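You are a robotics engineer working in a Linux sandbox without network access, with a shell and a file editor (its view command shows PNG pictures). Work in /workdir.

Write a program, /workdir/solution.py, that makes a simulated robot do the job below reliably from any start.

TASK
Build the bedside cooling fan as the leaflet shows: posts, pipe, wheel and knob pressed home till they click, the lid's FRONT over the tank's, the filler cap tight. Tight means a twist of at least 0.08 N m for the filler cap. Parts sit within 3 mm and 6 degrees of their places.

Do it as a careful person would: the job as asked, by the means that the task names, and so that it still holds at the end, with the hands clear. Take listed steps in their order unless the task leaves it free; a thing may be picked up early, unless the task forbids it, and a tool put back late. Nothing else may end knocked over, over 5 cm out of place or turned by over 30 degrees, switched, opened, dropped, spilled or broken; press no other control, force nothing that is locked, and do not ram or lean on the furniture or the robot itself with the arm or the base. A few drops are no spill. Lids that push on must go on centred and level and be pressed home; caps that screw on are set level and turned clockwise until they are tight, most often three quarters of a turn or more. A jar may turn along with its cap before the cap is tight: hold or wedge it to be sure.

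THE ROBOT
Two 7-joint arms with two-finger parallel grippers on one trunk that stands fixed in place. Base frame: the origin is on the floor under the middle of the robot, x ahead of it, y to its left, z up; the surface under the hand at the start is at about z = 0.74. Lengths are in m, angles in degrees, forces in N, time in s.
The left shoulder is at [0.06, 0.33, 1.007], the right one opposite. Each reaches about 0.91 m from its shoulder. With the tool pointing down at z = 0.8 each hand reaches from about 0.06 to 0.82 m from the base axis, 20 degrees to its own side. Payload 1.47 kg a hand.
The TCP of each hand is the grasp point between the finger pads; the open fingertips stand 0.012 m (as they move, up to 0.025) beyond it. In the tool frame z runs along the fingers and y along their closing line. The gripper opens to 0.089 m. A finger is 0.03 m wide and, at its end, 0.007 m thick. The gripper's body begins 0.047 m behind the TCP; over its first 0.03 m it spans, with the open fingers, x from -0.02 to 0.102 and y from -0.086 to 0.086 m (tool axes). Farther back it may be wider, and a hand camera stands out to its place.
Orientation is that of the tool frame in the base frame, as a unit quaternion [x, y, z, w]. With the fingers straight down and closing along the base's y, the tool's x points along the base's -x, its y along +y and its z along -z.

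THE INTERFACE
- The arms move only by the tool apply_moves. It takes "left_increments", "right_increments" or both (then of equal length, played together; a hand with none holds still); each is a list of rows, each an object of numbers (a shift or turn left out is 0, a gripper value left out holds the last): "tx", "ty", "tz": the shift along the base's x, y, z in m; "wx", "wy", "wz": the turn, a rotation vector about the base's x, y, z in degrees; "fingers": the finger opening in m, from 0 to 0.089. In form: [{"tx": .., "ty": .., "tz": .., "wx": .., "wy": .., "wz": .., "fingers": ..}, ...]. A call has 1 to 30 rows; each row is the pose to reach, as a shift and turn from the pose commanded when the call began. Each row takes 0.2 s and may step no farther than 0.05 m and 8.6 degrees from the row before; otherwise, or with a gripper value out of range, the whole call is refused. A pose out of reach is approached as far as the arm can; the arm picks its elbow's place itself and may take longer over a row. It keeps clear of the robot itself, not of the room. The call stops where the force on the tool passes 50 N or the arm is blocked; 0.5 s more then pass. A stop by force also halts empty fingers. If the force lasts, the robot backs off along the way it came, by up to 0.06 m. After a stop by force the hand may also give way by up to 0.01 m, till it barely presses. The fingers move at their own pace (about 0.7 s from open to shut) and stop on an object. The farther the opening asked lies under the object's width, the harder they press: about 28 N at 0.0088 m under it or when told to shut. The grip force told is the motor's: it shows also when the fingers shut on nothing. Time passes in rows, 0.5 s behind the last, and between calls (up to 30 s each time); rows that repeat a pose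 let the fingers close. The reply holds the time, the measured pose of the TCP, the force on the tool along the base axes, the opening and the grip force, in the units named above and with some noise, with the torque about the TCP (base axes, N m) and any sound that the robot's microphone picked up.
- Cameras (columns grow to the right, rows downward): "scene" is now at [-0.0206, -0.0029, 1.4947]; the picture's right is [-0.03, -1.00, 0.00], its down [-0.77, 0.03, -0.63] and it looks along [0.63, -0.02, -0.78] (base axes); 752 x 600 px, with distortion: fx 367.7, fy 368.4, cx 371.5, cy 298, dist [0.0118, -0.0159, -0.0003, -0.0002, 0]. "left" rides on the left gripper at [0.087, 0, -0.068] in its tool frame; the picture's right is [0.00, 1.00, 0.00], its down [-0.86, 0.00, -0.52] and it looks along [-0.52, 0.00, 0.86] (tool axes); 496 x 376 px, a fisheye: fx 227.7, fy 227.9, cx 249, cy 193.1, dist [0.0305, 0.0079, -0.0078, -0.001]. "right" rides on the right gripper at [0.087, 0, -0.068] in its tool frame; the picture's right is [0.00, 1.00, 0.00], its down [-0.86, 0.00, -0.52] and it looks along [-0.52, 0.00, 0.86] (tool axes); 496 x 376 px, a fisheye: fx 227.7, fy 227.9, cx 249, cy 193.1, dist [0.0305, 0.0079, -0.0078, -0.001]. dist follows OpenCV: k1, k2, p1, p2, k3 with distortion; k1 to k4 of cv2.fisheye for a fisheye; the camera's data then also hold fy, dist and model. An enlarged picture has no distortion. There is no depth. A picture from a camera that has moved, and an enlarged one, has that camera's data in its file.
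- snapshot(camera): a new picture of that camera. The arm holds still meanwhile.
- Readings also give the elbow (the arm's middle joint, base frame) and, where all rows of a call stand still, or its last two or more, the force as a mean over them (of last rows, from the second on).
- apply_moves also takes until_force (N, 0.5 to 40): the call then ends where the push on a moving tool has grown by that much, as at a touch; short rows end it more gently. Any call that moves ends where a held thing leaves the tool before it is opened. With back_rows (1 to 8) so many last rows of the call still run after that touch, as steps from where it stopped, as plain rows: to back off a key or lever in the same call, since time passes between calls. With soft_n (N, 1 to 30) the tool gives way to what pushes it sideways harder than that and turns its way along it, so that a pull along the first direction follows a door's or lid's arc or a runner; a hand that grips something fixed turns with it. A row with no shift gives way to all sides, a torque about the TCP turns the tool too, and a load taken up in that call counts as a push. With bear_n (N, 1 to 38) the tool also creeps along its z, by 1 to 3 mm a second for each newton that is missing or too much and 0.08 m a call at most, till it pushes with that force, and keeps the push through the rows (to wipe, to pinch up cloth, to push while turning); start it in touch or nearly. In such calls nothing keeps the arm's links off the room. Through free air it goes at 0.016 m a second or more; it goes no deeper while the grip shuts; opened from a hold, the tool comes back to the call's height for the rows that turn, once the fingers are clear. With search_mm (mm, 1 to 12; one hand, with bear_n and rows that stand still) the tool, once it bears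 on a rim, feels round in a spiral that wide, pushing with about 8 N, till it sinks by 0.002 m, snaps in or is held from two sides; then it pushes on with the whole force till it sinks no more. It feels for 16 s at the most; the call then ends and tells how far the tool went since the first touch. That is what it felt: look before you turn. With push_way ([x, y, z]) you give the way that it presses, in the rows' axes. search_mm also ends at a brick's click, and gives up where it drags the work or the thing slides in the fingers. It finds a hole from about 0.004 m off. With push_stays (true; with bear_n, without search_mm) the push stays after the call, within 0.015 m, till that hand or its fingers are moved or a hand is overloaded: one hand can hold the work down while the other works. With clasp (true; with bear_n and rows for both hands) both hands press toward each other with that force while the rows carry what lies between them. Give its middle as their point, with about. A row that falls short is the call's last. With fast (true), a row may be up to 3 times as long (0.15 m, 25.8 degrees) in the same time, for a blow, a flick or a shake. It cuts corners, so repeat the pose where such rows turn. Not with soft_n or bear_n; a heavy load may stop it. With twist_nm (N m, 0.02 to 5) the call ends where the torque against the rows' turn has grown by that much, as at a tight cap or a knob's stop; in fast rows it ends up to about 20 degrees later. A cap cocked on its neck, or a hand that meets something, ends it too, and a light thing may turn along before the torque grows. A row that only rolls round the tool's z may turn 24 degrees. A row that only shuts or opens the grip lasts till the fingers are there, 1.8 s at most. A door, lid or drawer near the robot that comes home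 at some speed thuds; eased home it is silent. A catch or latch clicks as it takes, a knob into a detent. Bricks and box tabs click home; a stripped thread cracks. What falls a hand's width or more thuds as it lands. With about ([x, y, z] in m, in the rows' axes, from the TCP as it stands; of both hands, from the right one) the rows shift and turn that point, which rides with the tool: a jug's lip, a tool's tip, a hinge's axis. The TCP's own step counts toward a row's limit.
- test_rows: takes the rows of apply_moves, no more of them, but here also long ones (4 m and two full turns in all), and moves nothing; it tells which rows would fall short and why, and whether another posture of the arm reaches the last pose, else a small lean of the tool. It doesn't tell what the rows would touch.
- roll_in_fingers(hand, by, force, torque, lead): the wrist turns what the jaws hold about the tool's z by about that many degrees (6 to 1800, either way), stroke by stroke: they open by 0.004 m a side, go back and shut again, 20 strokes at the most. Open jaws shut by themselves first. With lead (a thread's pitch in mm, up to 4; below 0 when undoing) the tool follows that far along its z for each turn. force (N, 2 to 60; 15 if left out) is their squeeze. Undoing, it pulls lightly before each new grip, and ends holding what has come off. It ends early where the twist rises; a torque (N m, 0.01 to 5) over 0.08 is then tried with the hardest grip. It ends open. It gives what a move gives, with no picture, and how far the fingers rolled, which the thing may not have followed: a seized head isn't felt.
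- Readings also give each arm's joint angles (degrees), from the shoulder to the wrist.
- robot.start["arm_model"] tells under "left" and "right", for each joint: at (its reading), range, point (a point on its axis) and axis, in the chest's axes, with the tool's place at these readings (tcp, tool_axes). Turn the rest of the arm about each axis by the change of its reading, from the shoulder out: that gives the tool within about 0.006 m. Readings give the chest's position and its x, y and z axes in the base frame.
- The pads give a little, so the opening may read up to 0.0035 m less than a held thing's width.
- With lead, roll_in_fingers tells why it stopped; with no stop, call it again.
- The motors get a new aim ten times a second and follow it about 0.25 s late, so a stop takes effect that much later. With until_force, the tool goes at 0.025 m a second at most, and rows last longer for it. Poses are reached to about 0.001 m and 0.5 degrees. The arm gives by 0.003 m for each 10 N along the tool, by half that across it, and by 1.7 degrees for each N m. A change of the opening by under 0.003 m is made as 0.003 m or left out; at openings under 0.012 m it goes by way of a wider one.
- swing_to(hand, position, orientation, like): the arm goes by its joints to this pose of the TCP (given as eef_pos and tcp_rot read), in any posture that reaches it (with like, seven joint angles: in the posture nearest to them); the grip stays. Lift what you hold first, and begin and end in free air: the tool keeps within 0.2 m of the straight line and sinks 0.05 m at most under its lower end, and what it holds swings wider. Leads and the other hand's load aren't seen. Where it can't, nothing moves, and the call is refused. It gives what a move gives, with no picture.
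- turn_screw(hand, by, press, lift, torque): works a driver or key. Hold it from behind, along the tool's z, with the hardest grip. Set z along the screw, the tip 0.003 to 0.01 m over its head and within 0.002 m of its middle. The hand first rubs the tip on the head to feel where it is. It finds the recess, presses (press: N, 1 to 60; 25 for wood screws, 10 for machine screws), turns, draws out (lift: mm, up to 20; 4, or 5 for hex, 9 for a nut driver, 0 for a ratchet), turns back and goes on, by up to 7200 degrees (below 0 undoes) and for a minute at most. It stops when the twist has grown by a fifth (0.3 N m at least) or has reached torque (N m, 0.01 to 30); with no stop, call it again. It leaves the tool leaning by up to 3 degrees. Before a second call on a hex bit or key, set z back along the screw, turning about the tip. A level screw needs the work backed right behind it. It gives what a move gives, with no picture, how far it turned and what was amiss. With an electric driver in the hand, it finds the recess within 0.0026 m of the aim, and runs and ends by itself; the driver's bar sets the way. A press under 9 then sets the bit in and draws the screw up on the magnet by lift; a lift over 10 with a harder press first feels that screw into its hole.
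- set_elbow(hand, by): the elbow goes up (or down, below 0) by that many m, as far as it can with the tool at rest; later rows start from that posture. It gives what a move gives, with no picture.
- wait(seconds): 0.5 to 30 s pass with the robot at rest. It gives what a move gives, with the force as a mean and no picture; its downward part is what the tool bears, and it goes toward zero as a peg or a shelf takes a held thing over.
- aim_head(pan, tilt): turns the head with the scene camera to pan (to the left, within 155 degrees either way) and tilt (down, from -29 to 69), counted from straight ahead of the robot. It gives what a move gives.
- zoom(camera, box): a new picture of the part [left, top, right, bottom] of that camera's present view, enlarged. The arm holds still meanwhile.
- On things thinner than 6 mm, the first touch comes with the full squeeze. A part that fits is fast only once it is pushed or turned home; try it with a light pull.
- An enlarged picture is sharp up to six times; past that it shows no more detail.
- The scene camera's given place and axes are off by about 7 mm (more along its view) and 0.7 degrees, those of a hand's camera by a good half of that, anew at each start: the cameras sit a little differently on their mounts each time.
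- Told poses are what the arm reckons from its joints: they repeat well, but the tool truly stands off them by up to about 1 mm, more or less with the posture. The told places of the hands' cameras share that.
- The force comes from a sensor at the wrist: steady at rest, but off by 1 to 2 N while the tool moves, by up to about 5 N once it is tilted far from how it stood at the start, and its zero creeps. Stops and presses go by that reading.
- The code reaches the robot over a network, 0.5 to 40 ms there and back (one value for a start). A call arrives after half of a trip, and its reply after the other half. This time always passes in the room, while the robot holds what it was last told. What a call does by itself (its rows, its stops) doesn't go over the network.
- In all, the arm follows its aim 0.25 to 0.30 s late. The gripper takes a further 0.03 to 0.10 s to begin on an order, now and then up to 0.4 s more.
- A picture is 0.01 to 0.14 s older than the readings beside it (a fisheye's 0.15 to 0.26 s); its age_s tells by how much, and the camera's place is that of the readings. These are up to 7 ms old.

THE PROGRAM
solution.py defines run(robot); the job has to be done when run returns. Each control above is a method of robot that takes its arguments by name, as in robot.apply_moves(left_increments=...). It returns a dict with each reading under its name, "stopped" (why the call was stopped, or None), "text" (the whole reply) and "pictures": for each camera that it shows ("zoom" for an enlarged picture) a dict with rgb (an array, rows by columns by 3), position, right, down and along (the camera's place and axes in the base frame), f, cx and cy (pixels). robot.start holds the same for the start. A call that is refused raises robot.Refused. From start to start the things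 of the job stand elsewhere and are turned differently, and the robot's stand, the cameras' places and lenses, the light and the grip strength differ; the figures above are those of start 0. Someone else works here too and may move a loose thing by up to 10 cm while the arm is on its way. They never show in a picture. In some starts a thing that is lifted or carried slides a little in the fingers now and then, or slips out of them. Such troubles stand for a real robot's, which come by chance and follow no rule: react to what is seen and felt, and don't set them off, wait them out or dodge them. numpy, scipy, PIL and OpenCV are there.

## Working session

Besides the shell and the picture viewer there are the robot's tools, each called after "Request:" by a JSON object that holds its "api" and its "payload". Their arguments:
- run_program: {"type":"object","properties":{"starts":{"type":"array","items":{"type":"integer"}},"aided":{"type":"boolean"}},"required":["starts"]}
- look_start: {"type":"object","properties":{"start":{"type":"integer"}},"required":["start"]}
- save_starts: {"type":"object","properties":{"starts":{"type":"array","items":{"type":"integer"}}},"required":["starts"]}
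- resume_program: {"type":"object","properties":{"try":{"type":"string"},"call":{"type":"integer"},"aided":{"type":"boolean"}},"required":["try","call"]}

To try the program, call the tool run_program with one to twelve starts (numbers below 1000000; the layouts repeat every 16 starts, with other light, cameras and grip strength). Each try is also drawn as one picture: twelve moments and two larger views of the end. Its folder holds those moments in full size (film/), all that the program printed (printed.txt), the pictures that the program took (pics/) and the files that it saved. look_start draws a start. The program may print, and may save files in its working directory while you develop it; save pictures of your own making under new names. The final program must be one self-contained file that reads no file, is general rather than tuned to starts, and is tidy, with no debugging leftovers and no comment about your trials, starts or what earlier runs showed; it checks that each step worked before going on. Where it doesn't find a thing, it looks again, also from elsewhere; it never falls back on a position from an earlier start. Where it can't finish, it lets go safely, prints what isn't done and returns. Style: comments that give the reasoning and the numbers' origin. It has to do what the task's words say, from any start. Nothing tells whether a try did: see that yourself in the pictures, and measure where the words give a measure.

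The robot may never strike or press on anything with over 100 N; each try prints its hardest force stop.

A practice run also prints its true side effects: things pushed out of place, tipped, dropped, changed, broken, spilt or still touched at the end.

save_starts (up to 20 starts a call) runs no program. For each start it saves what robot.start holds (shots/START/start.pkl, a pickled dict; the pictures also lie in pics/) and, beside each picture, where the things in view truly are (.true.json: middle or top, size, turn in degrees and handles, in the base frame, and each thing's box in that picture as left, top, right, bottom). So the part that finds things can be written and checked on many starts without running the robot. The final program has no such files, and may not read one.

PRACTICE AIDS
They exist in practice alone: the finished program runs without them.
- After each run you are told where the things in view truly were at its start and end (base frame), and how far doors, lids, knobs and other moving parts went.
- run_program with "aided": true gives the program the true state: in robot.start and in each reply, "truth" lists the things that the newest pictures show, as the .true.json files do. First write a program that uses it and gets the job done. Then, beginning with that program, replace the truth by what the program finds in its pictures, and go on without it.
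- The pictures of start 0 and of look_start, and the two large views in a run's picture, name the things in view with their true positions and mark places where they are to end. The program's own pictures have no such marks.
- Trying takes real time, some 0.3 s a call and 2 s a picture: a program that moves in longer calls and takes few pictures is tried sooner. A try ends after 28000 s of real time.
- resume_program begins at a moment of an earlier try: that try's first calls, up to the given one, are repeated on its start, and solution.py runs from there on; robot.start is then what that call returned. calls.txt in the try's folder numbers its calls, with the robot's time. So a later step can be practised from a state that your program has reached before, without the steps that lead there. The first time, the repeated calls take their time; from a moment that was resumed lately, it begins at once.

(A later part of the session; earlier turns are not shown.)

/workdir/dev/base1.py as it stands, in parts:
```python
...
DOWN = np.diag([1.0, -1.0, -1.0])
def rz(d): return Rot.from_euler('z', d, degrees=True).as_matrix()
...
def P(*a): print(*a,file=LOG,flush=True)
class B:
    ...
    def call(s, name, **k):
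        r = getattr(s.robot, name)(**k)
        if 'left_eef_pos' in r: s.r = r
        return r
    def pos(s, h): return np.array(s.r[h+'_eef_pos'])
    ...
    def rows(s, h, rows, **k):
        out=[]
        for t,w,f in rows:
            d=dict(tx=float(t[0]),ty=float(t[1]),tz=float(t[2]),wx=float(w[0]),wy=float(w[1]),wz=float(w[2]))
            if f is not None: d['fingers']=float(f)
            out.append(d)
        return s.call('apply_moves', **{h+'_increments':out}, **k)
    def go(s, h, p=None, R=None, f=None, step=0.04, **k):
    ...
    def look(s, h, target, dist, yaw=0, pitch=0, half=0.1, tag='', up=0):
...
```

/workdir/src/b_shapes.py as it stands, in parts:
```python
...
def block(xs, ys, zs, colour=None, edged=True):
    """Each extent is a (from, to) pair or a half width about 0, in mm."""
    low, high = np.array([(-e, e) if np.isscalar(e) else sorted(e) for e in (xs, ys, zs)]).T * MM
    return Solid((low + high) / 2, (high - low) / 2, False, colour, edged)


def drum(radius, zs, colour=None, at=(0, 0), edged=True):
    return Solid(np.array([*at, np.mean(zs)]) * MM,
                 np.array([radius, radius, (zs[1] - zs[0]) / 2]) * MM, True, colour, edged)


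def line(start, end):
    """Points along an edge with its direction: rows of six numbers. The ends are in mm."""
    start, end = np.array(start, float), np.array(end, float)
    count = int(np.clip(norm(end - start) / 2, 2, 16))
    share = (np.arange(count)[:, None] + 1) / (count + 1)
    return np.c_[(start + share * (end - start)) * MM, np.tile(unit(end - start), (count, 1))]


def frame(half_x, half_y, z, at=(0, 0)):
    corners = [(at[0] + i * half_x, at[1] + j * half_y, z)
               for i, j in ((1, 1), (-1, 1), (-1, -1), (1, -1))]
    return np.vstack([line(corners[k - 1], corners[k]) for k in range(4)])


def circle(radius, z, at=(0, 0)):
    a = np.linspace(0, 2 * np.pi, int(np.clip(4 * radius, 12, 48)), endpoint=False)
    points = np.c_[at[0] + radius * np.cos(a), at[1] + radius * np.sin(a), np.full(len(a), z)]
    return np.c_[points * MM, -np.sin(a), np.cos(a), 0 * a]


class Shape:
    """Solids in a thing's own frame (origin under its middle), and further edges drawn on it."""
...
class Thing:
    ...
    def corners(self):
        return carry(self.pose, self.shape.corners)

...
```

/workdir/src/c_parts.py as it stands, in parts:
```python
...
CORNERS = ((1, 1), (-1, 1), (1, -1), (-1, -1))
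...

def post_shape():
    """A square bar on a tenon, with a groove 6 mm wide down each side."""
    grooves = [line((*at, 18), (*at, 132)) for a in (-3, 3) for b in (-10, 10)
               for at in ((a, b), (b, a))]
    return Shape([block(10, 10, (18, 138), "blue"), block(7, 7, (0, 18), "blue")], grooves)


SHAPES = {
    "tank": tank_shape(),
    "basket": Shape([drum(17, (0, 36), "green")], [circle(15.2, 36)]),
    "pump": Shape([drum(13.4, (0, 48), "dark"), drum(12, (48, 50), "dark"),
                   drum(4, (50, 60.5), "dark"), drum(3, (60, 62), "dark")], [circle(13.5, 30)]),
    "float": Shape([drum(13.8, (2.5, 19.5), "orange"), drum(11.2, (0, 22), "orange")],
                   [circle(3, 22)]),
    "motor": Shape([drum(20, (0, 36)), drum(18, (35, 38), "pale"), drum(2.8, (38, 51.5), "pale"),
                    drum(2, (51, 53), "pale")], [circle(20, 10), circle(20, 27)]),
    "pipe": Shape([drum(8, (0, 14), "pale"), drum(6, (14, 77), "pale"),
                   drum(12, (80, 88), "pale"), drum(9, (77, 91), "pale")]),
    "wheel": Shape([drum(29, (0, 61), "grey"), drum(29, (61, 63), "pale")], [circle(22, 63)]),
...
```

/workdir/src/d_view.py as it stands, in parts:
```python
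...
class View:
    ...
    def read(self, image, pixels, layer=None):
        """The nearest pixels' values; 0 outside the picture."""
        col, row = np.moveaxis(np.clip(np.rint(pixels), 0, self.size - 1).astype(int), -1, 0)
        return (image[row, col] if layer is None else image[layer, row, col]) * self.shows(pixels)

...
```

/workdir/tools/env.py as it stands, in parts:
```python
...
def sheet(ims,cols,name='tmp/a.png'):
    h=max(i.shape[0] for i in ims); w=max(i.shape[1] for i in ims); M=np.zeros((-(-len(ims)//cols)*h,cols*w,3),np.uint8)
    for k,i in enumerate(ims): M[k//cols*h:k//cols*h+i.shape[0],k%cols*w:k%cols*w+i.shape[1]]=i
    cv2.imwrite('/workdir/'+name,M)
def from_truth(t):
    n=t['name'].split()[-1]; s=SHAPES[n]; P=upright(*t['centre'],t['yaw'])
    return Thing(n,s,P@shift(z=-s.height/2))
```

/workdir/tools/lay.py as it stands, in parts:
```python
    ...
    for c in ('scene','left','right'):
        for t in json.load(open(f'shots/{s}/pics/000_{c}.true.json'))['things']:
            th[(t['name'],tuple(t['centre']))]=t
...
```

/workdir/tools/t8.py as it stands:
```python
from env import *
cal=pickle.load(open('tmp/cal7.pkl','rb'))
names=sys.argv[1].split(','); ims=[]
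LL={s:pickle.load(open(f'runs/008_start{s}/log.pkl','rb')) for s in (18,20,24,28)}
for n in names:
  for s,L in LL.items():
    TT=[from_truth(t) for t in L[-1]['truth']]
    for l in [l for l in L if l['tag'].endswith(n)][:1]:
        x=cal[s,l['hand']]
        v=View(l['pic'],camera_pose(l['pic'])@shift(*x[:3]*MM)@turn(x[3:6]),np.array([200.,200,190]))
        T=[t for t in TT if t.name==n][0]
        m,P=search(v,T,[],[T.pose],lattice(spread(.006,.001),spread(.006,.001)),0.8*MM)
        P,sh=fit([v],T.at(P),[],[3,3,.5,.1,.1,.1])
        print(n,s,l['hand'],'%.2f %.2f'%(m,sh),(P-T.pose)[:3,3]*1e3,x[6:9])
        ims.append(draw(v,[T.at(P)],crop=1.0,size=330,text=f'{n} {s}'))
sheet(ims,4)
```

View /workdir/tmp/a.png

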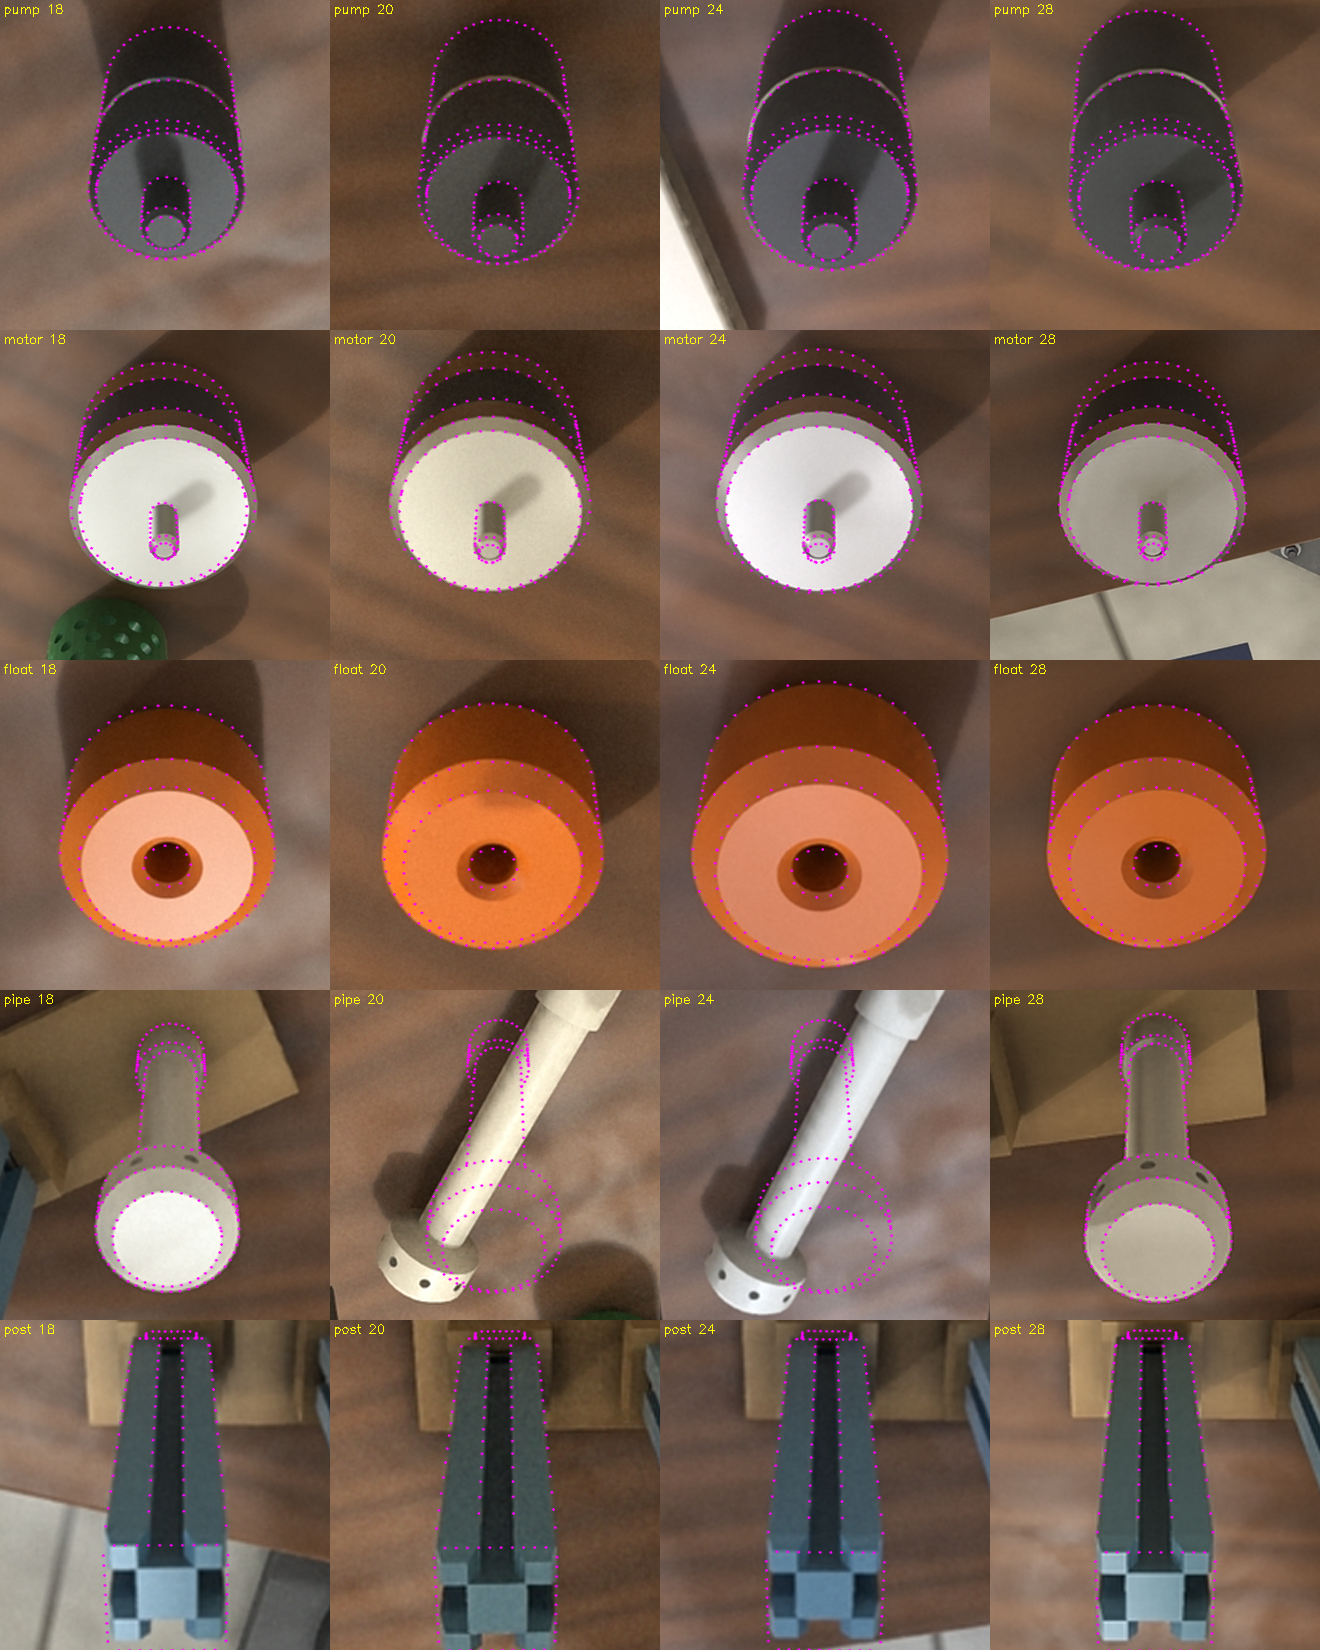

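```bash
cd /workdir; python3 - <<'E'
s=open('src/c_parts.py').read()
s=s.replace('[circle(3, 22)]','[circle(4.5, 22)]')
s=s.replace('''drum(8, (0, 14), "pale"), drum(6, (14, 77), "pale"),
                   drum(12, (80, 88), "pale"), drum(9, (77, 91), "pale")''','''drum(8, (0, 17), "pale"), drum(6, (17, 79), "pale"),
                   drum(12, (79, 88), "pale"), drum(9, (87, 91), "pale")''')
a=s.index('def post_shape'); b=s.index('SHAPES = {')
s=s[:a]+'''def post_shape():
    """A square bar on a tenon, with a groove 6 mm wide down each side that flares at the top."""
    marks = [line((*at, 18), (*at, 132)) for a in (-3, 3) for b in (-10, 10)
             for at in ((a, b), (b, a))]
    marks += [line((10 * i, 10 * j, 18), (10 * i, 10 * j, 135)) for i, j in CORNERS]
    marks += [frame(2, 2, 138, (6.5 * i, 6.5 * j)) for i, j in CORNERS]
    marks += [frame(4.5, 4.5, 138), frame(10, 10, 18)]
    return Shape([block(10, 10, (18, 135), "blue", False), block(7, 7, (0, 18), "blue", False),
                  block(8.5, 8.5, (135, 138), "blue", False)], marks)


'''+s[b:]
open('src/c_parts.py','w').write(s)
E
sed -i 's/size=330/size=400/' tools/t8.py;  sed -i 's/\[3,3,.5,.1,.1,.1\]/[3,3,.5,2,2,1]/' tools/t8.py; python3 tools/t8.py pad,panel,grille,lid
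```

```text
pad 18 left 0.72 0.63 [ 1.01  2.63 -0.01] [ 1.04  0.48 -1.27]
pad 20 left 0.74 0.86 [-0.23  3.23 -0.14] [ 0.28  1.55 -0.12]
pad 24 left 0.71 0.70 [ 0.88 -0.4  -0.03] [ 0.75 -1.84 -2.73]
pad 28 left 0.74 0.77 [0.02 1.77 0.04] [ 0.79  1.29 -1.12]
panel 18 left 0.64 0.68 [0.19 2.86 0.02] [ 1.04  0.48 -1.27]
panel 20 left 0.67 0.84 [-5.18  4.87  0.05] [ 0.28  1.55 -0.12]
panel 24 left 0.62 0.80 [-5.86  0.84  0.02] [ 0.75 -1.84 -2.73]
panel 28 left 0.65 0.83 [-4.81  1.97 -0.06] [ 0.79  1.29 -1.12]
grille 18 left 0.57 0.73 [ 4.78 -1.03 -0.04] [ 1.04  0.48 -1.27]
grille 20 left 0.50 0.74 [0.46 2.98 0.07] [ 0.28  1.55 -0.12]
grille 24 left 0.52 0.59 [ 4.68 -2.81  0.01] [ 0.75 -1.84 -2.73]
grille 28 left 0.54 0.94 [-4.36  1.55 -0.04] [ 0.79  1.29 -1.12]
lid 18 right 0.80 0.74 [-0.33  0.33  0.36] [-1.62 -1.33  2.39]
lid 20 right 0.82 0.71 [ 0.55  0.15 -0.09] [-0.08 -0.08  0.88]
lid 24 right 0.79 0.60 [ 0.41 -0.06 -0.1 ] [-0.4   0.51  0.15]
lid 28 right 0.84 0.71 [ 0.36 -0.85  0.39] [-0.03 -0.65  1.97]
```

View /workdir/tmp/a.png

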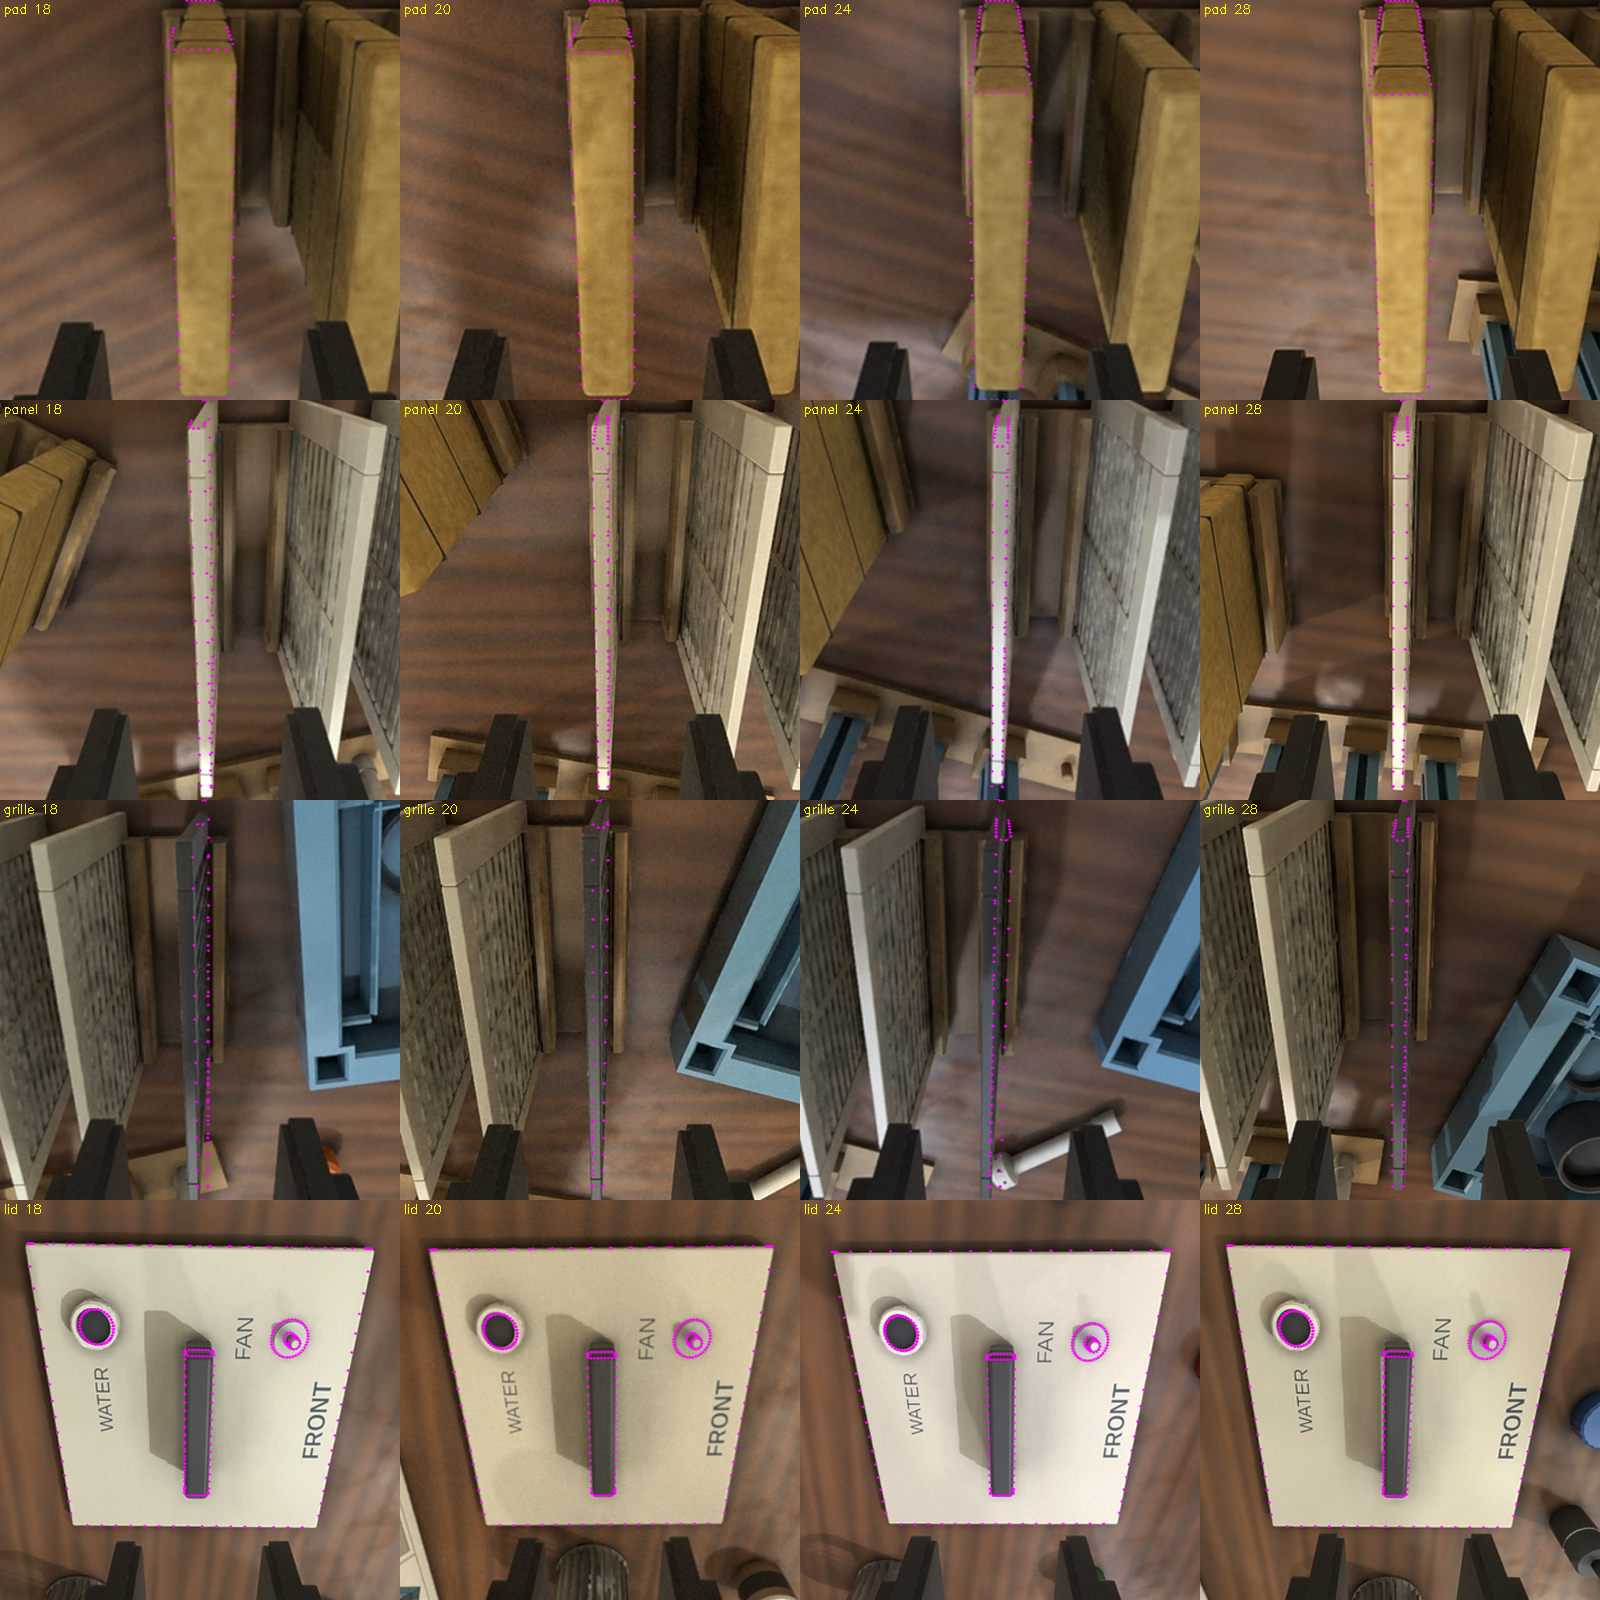

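```bash
cd /workdir
cat > tools/top.py <<'E'
from env import *
import json
ims=[]
for s in range(16):
    T={}
    for c in('scene','left','right'):
        for t in json.load(open(f'shots/{s}/pics/000_{c}.true.json'))['things']: T[t['name'],tuple(t['centre'])]=t
    im=np.full((250,480,3),255,np.uint8); px=lambda p:np.int32(np.c_[240-p[:,1]*400,(0.93-p[:,0])*400])
    for sg in(1,-1):
        for r in(0.66,0.72): cv2.circle(im,tuple(px(np.array([[.06,.33*sg]]))[0].tolist()),int(r*400),(210,210,210),1)
    for t in T.values():
        th=from_truth(t); col=dict(tank=(200,100,0),basket=(0,160,0),pump=(0,0,0),float=(0,120,255),motor=(160,0,160),pipe=(0,0,255),wheel=(120,120,120),pad=(0,180,200),post=(200,100,0),panel=(150,150,150),grille=(0,0,0),lid=(100,150,150))[th.name]
        if th.shape.drums[0]: cv2.circle(im,tuple(px(th.pose[None,:3,3])[0].tolist()),int(th.shape.size[0]*200) if t['tilt']<30 else 18,col,-1 if t['tilt']<30 else 1)
        else: cv2.polylines(im,[px(th.corners[[0,2,6,4]])],True,col,1)
    cv2.putText(im,str(s),(3,14),0,.5,(0,0,0)); cv2.rectangle(im,(0,0),(479,249),(0,0,0)); ims.append(im)
sheet(ims,4)
E
python3 tools/top.py
```

```text
(no output)
```

View /workdir/tmp/a.png

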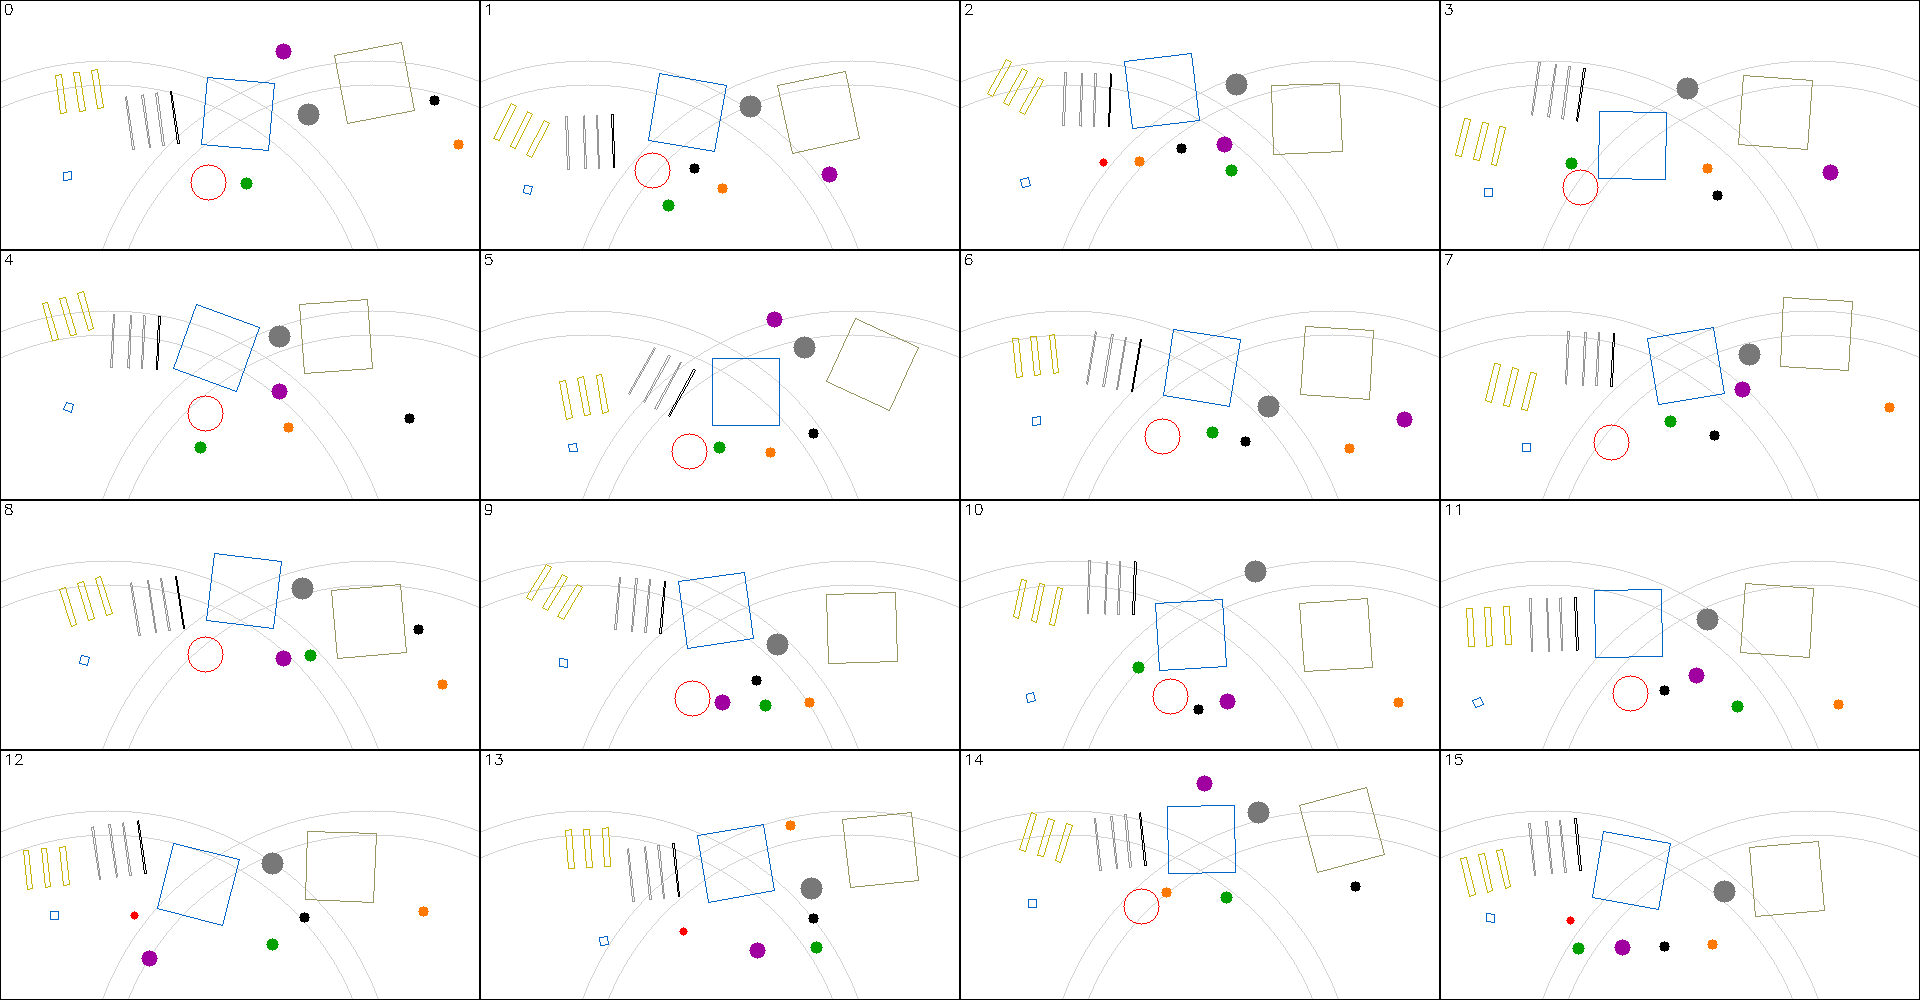

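```bash
cd /workdir; cat > dev/e6.py <<'E'
def run(robot):
    b=B(robot); h='left'
    for hh,sg in (('left',1),('right',-1)):
        b.call('swing_to',hand=hh,position=[0.33,0.56*sg,1.10],orientation=list(Rot.from_matrix(rz(40*sg)@DOWN).as_quat()),like=[-40,-20,0,115,0,80,0])
    t=b.T('tank'); T=np.r_[t['centre'][:2],0.74]; Rt=rz(t['yaw'])
    b.go(h,[0.5,0.2,1.0],DOWN,0.03)
    r=robot.test_rows(left_increments=[dict(tx=0.1,tz=-0.1),dict(tx=0.35,tz=-0.1),dict(tx=0.1,wz=170),dict(tx=0.1,wz=250),dict(tx=0.,wy=-100)]); P({k:v for k,v in r.items() if k!='truth'})
    r=robot.test_rows(left_increments=[dict(tx=0.1,tz=-0.1)]); P({k:v for k,v in r.items() if k!='truth'})
    g=T+Rt@[-0.0755,0,0.05]; R=Rt@rz(90)@DOWN
    b.go(h,g+[0,0,0.15],R); b.go(h,g+[0,0,0.04],R); b.go(h,g,R); b.go(h,None,None,0.0)
    b.go(h,g+[-0.13,-0.03,0.0],R,step=0.01); b.go(h,None,None,0.03); b.go(h,b.pos(h)+[0,0,0.2])
    z=robot.snapshot(camera='scene'); z=robot.snapshot(camera='left'); P(z['truth'])
    t=[t for t in z['truth'] if 'tank' in t['name']][0]; T=np.r_[t['centre'][:2],0.74]; Rt=rz(t['yaw'])
    p=b.T('post'); R=rz((p['yaw']+45)%90-45)@DOWN; g=np.r_[p['centre'][:2],0.886]
    b.go(h,g+[0,0,0.1],R,0.04); b.go(h,g+[0,0,0.04],R); b.go(h,g,R); b.go(h,None,None,0.0); b.go(h,g+[0,0,0.17],R)
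    g=T+Rt@[0.0715,-0.0715,0.04+0.138]; R=Rt@rz(90)@DOWN
    b.go(h,np.r_[g[:2],1.05],R); b.go(h,g+[0,0,0.02],R); b.go(h,g+[0.003,0,0.003],R)
    for k in (dict(bear_n=12,search_mm=6),dict(bear_n=25),dict(bear_n=36)):
        r=b.rows(h,[(np.zeros(3),np.zeros(3),None)]*10,**k); P(k,{k:v for k,v in r.items() if k!='truth'})
    b.go(h,None,None,0.04); b.go(h,b.pos(h)+[0,0,0.1]); b.call('wait',seconds=0.5)
    z=robot.snapshot(camera='left'); P(z['truth'])
E
cat dev/base1.py dev/e6.py > solution.py
```

```text
(no output)
```

Request:
{"api": "run_program", "payload": {"starts": [29], "aided": true}}

```text
start 29: the program ran to its end; ended at 64 s after 29 calls; force stops 1, the hardest at 85 N; side effects: none; picture: runs/009_start29/film.png
truly, at the start (base frame, m): fan tank middle [0.647, -0.04, 0.771], turned -80.0 degrees; pump basket middle [0.437, -0.242, 0.758], turned -12.0 degrees; water pump middle [0.509, -0.234, 0.771], turned 140.0 degrees; level float middle [0.742, -0.177, 0.751], turned -159.0 degrees; fan motor middle [0.43, -0.093, 0.767], turned 155.0 degrees; straw pad middle [0.681, 0.376, 0.815], turned 4.0 degrees; straw pad middle [0.684, 0.33, 0.815], turned 4.0 degrees; straw pad middle [0.687, 0.284, 0.815], turned 4.0 degrees; louvred side panel middle [0.617, 0.223, 0.805], turned 6.0 degrees; louvred side panel middle [0.622, 0.181, 0.805], turned 6.0 degrees; louvred side panel middle [0.625, 0.147, 0.805], turned 6.0 degrees; front grille middle [0.63, 0.11, 0.805], turned 6.0 degrees; fan lid middle [0.68, -0.402, 0.762], turned -84.0 degrees; sprinkler pipe middle [0.477, 0.093, 0.791], turned -83.0 degrees; blower wheel middle [0.583, -0.229, 0.771], turned -95.0 degrees; corner post middle [0.452, 0.291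, 0.817], turned -83.0 degrees
truly, at the end (base frame, m): fan tank middle [0.577, -0.062, 0.771], turned -82.0 degrees; pump basket middle [0.437, -0.242, 0.758], turned -12.0 degrees; water pump middle [0.509, -0.234, 0.771], turned 140.0 degrees; level float middle [0.742, -0.177, 0.751], turned -159.0 degrees; fan motor middle [0.43, -0.093, 0.767], turned 155.0 degrees; straw pad middle [0.681, 0.376, 0.815], turned 4.0 degrees; straw pad middle [0.684, 0.33, 0.815], turned 4.0 degrees; straw pad middle [0.687, 0.284, 0.815], turned 4.0 degrees; louvred side panel middle [0.617, 0.223, 0.805], turned 6.0 degrees; louvred side panel middle [0.622, 0.181, 0.805], turned 6.0 degrees; louvred side panel middle [0.625, 0.147, 0.805], turned 6.0 degrees; front grille middle [0.63, 0.11, 0.805], turned 6.0 degrees; fan lid middle [0.68, -0.402, 0.762], turned -84.0 degrees; sprinkler pipe middle [0.477, 0.093, 0.791], turned -83.0 degrees; blower wheel middle [0.583, -0.229, 0.771], turned -95.0 degrees; corner post middle [0.423, -0.154, 0.75], turned -108.0 degrees
```

```bash
cd /workdir; cut -c1-1500 runs/009_start29/log.txt | grep -v "^\[{'name"
```

```text
go left [0.5 0.2 1. ] err [0.     0.0009 0.    ] None [-16.5, -3.7, 32.2, 115.0, 1.7, 68.3, 15.3] F [-0.3, 0.0, -0.2] w 0.03 0.2
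{'stopped': None, 'text': 'left hand would fall short: row 2, 3, 4, 5 (row 2: the arm is stretched; short by 0.092 m and 0.0 degrees; another posture of the arm reaches the last pose)', 'left hand would fall short': 'row 2, 3, 4, 5 (row 2: the arm is stretched; short by 0.092 m and 0.0 degrees; another posture of the arm reaches the last pose)', 'pictures': {}}
{'stopped': None, 'text': 'every row is in reach', 'every row is in reach': '', 'pictures': {}}
go left [0.6339 0.0344 0.94  ] err [0.0002 0.0001 0.0011] None [8.2, 40.4, 30.3, 68.8, -19.8, 75.6, 47.1] F [-0.3, -0.2, -0.2] w 0.03 0.0
go left [0.6339 0.0344 0.83  ] err [-0.0011 -0.0006 -0.0009] None [7.1, 46.3, 29.3, 78.2, -23.6, 61.6, 49.8] F [-0.1, 0.0, -0.2] w 0.03 0.0
go left [0.6339 0.0344 0.79  ] err [-0.0002 -0.0005  0.015 ] stopped in row 1 (left hand): the force on the tool passed its limit at 85 N (the readings are from after the stop); the commanded pose is now the measured one [7.3, 48.2, 28.4, 79.0, -24.2, 58.8, 50.0] F [0.0, -0.2, 0.8] w 0.03 0.1
go left [0.6337 0.0339 0.805 ] err [ 0.     -0.0013 -0.0006] None [7.5, 48.3, 28.3, 78.9, -24.3, 58.7, 50.2] F [-0.6, 0.2, 1.2] w 0.0 22.0
go left [0.5039 0.0044 0.79  ] err [0.0117 0.0023 0.0147] None [8.1, 32.1, 30.7, 106.8, -22.8, 46.3, 61.3] F [9.9, 5.7, 21.4] w 0.0 22.7
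go left [0.5156 0.0067 0.8047] err [-0.0025  0.0004  0.0004] None [8.1, 31.8, 30.7, 107.0, -22.5, 46.6, 61.0] F [-0.9, 1.0, 1.9] w 0.0296 0.0
go left [0.5131 0.0071 1.0051] err [-0.0095 -0.0025 -0.0157] None [5.7, 17.8, 35.7, 94.2, -10.8, 71.8, 53.4] F [-0.6, -0.3, -0.7] w 0.03 0.0
go left [0.452 0.291 0.986] err [0.0007 0.0009 0.0001] None [-15.8, -16.0, 19.5, 129.3, 5.7, 66.0, 8.0] F [-0.3, 0.0, 0.0] w 0.04 0.0
go left [0.452 0.291 0.926] err [-0.0002 -0.0008  0.0002] None [-15.3, -12.5, 20.4, 136.4, 5.1, 55.4, 8.6] F [-0.2, 0.0, 0.3] w 0.04 0.0
go left [0.452 0.291 0.886] err [-0.0004  0.0005 -0.0003] None [-15.3, -8.5, 20.6, 140.0, 4.5, 48.1, 8.9] F [-0.3, 0.6, 0.5] w 0.04 0.1
go left [0.4516 0.2915 0.8857] err [0.0002 0.     0.0004] None [-15.3, -8.5, 20.5, 140.0, 4.6, 48.1, 8.8] F [0.1, -0.1, 0.7] w 0.02 28.2
go left [0.452 0.291 1.056] err [ 0.      0.0004 -0.0003] None [-14.6, -17.4, 17.5, 119.2, 5.1, 77.7, 7.9] F [0.0, -0.1, -0.3] w 0.02 28.1
go left [ 0.5161 -0.1428  1.05  ] err [-0.0001 -0.0012 -0.0002] None [40.3, 55.9, 32.1, 20.4, -27.6, 106.0, 59.3] F [-0.3, -0.1, -0.2] w 0.02 28.2
go left [ 0.5161 -0.1428  0.938 ] err [0.0004 0.0006 0.0003] None [28.6, 43.9, 30.0, 63.2, -20.6, 78.0, 64.0] F [-0.3, 0.3, 0.0] w 0.02 28.2
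go left [ 0.5191 -0.1428  0.921 ] err [ 0.0001 -0.0002  0.0003] None [28.3, 44.3, 29.6, 65.3, -21.2, 75.0, 63.9] F [-0.4, 0.1, -0.2] w 0.02 27.7
{'bear_n': 12, 'search_mm': 6} {'stopped': None, 'text': "clock: 54.8\nleft_eef_pos: [0.5169, -0.1377, 0.9167]\nleft_tcp_rot: [0.998, 0.067, -0.003, 0.008]\nleft_contact_force: [-3.3, -2.3, 9.1]\nleft_mean force: [-0.71, 0.48, 7.61]\nleft_wrist_torque: [-0.27, 0.31, -0.01]\nleft_width: 0.02\nleft_grasp_force: 27.9\nleft_joint angles: [27.3, 42.6, 29.0, 68.9, -19.2, 72.7, 62.9]\nleft_elbow: [0.2551, 0.2009, 1.1912]\nright_eef_pos: [0.3295, -0.5604, 1.1]\nright_tcp_rot: [0.94, -0.34, 0.0, 0.0]\nright_contact_force: [0.1, 0.4, -0.1]\nright_mean force: [0.03, 0.38, 0.03]\nright_wrist_torque: [-0.06, 0.01, -0.01]\nright_width: 0.0888\nright_grasp_force: 0.0\nright_joint angles: [-40.1, -23.5, -0.3, 118.1, -0.1, 85.5, -0.5]\nright_elbow: [0.007, -0.286, 1.2969]\nleft joints allow a turn about the tool's z of: [250.0, -120.0]\nthe left tool went since the first touch: [-0.002, 0.0059, -0.001]\nchest position: [-0.0001, 0.0001, 1.0069]\nchest axes: [[1.0, 0.0, 0.0002], [0.0, 1.0, 0.0], [-0.0002, 0.0, 1.0]]\nhead pan, tilt: [-4.7, 52.4]\nstops so far: 1, the hardest at 85 N", 'clock': 54.8, 'left_eef_pos': [0.5169, -0.1377, 0.9167], 'left_tcp_rot': [0.998, 0.067, -0.003, 0.008], 'left_contact_force': [-3.3, -2.3, 9.1], 'left_mean force': [-0.71, 0.48, 7.61], 'left_wrist_torque': [-0.27, 0.31, -0.01], 'left_width': 0.02, 'left_grasp_force': 27.9, 'left_joint angles': [27.3, 42.6, 29.0, 68.9, -19.2, 72.7, 62.9], 'left_elbow': [0.2551, 0.2009, 1.1912], 'right_eef_pos': [0.3295, -0.5604, 
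{'bear_n': 25} {'stopped': None, 'text': "clock: 57.3\nleft_eef_pos: [0.5202, -0.1379, 0.9165]\nleft_tcp_rot: [0.998, 0.069, 0.006, 0.007]\nleft_contact_force: [-3.0, 0.5, 24.7]\nleft_mean force: [-3.16, 0.28, 22.17]\nleft_wrist_torque: [0.19, 0.2, 0.01]\nleft_width: 0.02\nleft_grasp_force: 28.0\nleft_joint angles: [27.6, 42.6, 28.5, 68.9, -19.8, 72.1, 63.3]\nleft_elbow: [0.2541, 0.2, 1.1911]\nright_eef_pos: [0.3293, -0.5601, 1.1001]\nright_tcp_rot: [0.94, -0.34, 0.0, 0.0]\nright_contact_force: [0.1, 0.4, 0.0]\nright_mean force: [0.05, 0.38, -0.03]\nright_wrist_torque: [-0.05, 0.01, -0.01]\nright_width: 0.0888\nright_grasp_force: 0.1\nright_joint angles: [-40.1, -23.5, -0.3, 118.1, -0.1, 85.5, -0.5]\nright_elbow: [0.007, -0.286, 1.2969]\nleft joints allow a turn about the tool's z of: [250.0, -120.0]\nchest position: [-0.0003, 0.0002, 1.0069]\nchest axes: [[1.0, 0.0, 0.0005], [0.0, 1.0, -0.0001], [-0.0005, 0.0001, 1.0]]\nhead pan, tilt: [-4.7, 52.4]\nstops so far: 1, the hardest at 85 N", 'clock': 57.3, 'left_eef_pos': [0.5202, -0.1379, 0.9165], 'left_tcp_rot': [0.998, 0.069, 0.006, 0.007], 'left_contact_force': [-3.0, 0.5, 24.7], 'left_mean force': [-3.16, 0.28, 22.17], 'left_wrist_torque': [0.19, 0.2, 0.01], 'left_width': 0.02, 'left_grasp_force': 28.0, 'left_joint angles': [27.6, 42.6, 28.5, 68.9, -19.8, 72.1, 63.3], 'left_elbow': [0.2541, 0.2, 1.1911], 'right_eef_pos': [0.3293, -0.5601, 1.1001], 'right_tcp_rot': [0.94, -0.34, 0.0, 0.0], 'right_contact_force': [0.1, 0.4, 0
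{'bear_n': 36} {'stopped': None, 'text': "clock: 59.9\nleft_eef_pos: [0.523, -0.1383, 0.9068]\nleft_tcp_rot: [0.997, 0.071, 0.011, 0.008]\nleft_contact_force: [-1.9, 1.5, 32.8]\nleft_mean force: [-2.14, 1.44, 31.17]\nleft_wrist_torque: [0.36, 0.06, 0.02]\nleft_width: 0.02\nleft_grasp_force: 27.6\nleft_joint angles: [27.8, 43.1, 27.9, 69.8, -20.4, 70.3, 63.7]\nleft_elbow: [0.2559, 0.199, 1.189]\nright_eef_pos: [0.3292, -0.56, 1.1002]\nright_tcp_rot: [0.94, -0.34, 0.0, 0.0]\nright_contact_force: [0.0, 0.4, -0.1]\nright_mean force: [0.06, 0.37, -0.03]\nright_wrist_torque: [-0.06, 0.0, -0.01]\nright_width: 0.0888\nright_grasp_force: 0.0\nright_joint angles: [-40.1, -23.5, -0.3, 118.1, -0.1, 85.5, -0.5]\nright_elbow: [0.007, -0.286, 1.2969]\nleft joints allow a turn about the tool's z of: [250.0, -120.0]\nchest position: [-0.0004, 0.0003, 1.0069]\nchest axes: [[1.0, 0.0, 0.0006], [0.0, 1.0, -0.0002], [-0.0006, 0.0002, 1.0]]\nhead pan, tilt: [-4.7, 52.4]\nstops so far: 1, the hardest at 85 N", 'clock': 59.9, 'left_eef_pos': [0.523, -0.1383, 0.9068], 'left_tcp_rot': [0.997, 0.071, 0.011, 0.008], 'left_contact_force': [-1.9, 1.5, 32.8], 'left_mean force': [-2.14, 1.44, 31.17], 'left_wrist_torque': [0.36, 0.06, 0.02], 'left_width': 0.02, 'left_grasp_force': 27.6, 'left_joint angles': [27.8, 43.1, 27.9, 69.8, -20.4, 70.3, 63.7], 'left_elbow': [0.2559, 0.199, 1.189], 'right_eef_pos': [0.3292, -0.56, 1.1002], 'right_tcp_rot': [0.94, -0.34, 0.0, 0.0], 'right_contact_force': [0.0, 0.4, -0.
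go left [ 0.523  -0.1383  0.9068] err [ 0.0006 -0.0006 -0.0003] None [28.1, 43.2, 27.6, 69.4, -20.2, 70.6, 63.6] F [-0.3, 0.0, 0.1] w 0.0404 0.0
go left [ 0.5236 -0.1389  1.0065] err [-0.004   0.006  -0.0277] None [30.1, 41.9, 27.5, 58.7, -18.3, 83.2, 61.6] F [-0.2, -0.1, -0.1] w 0.0404 0.0
```

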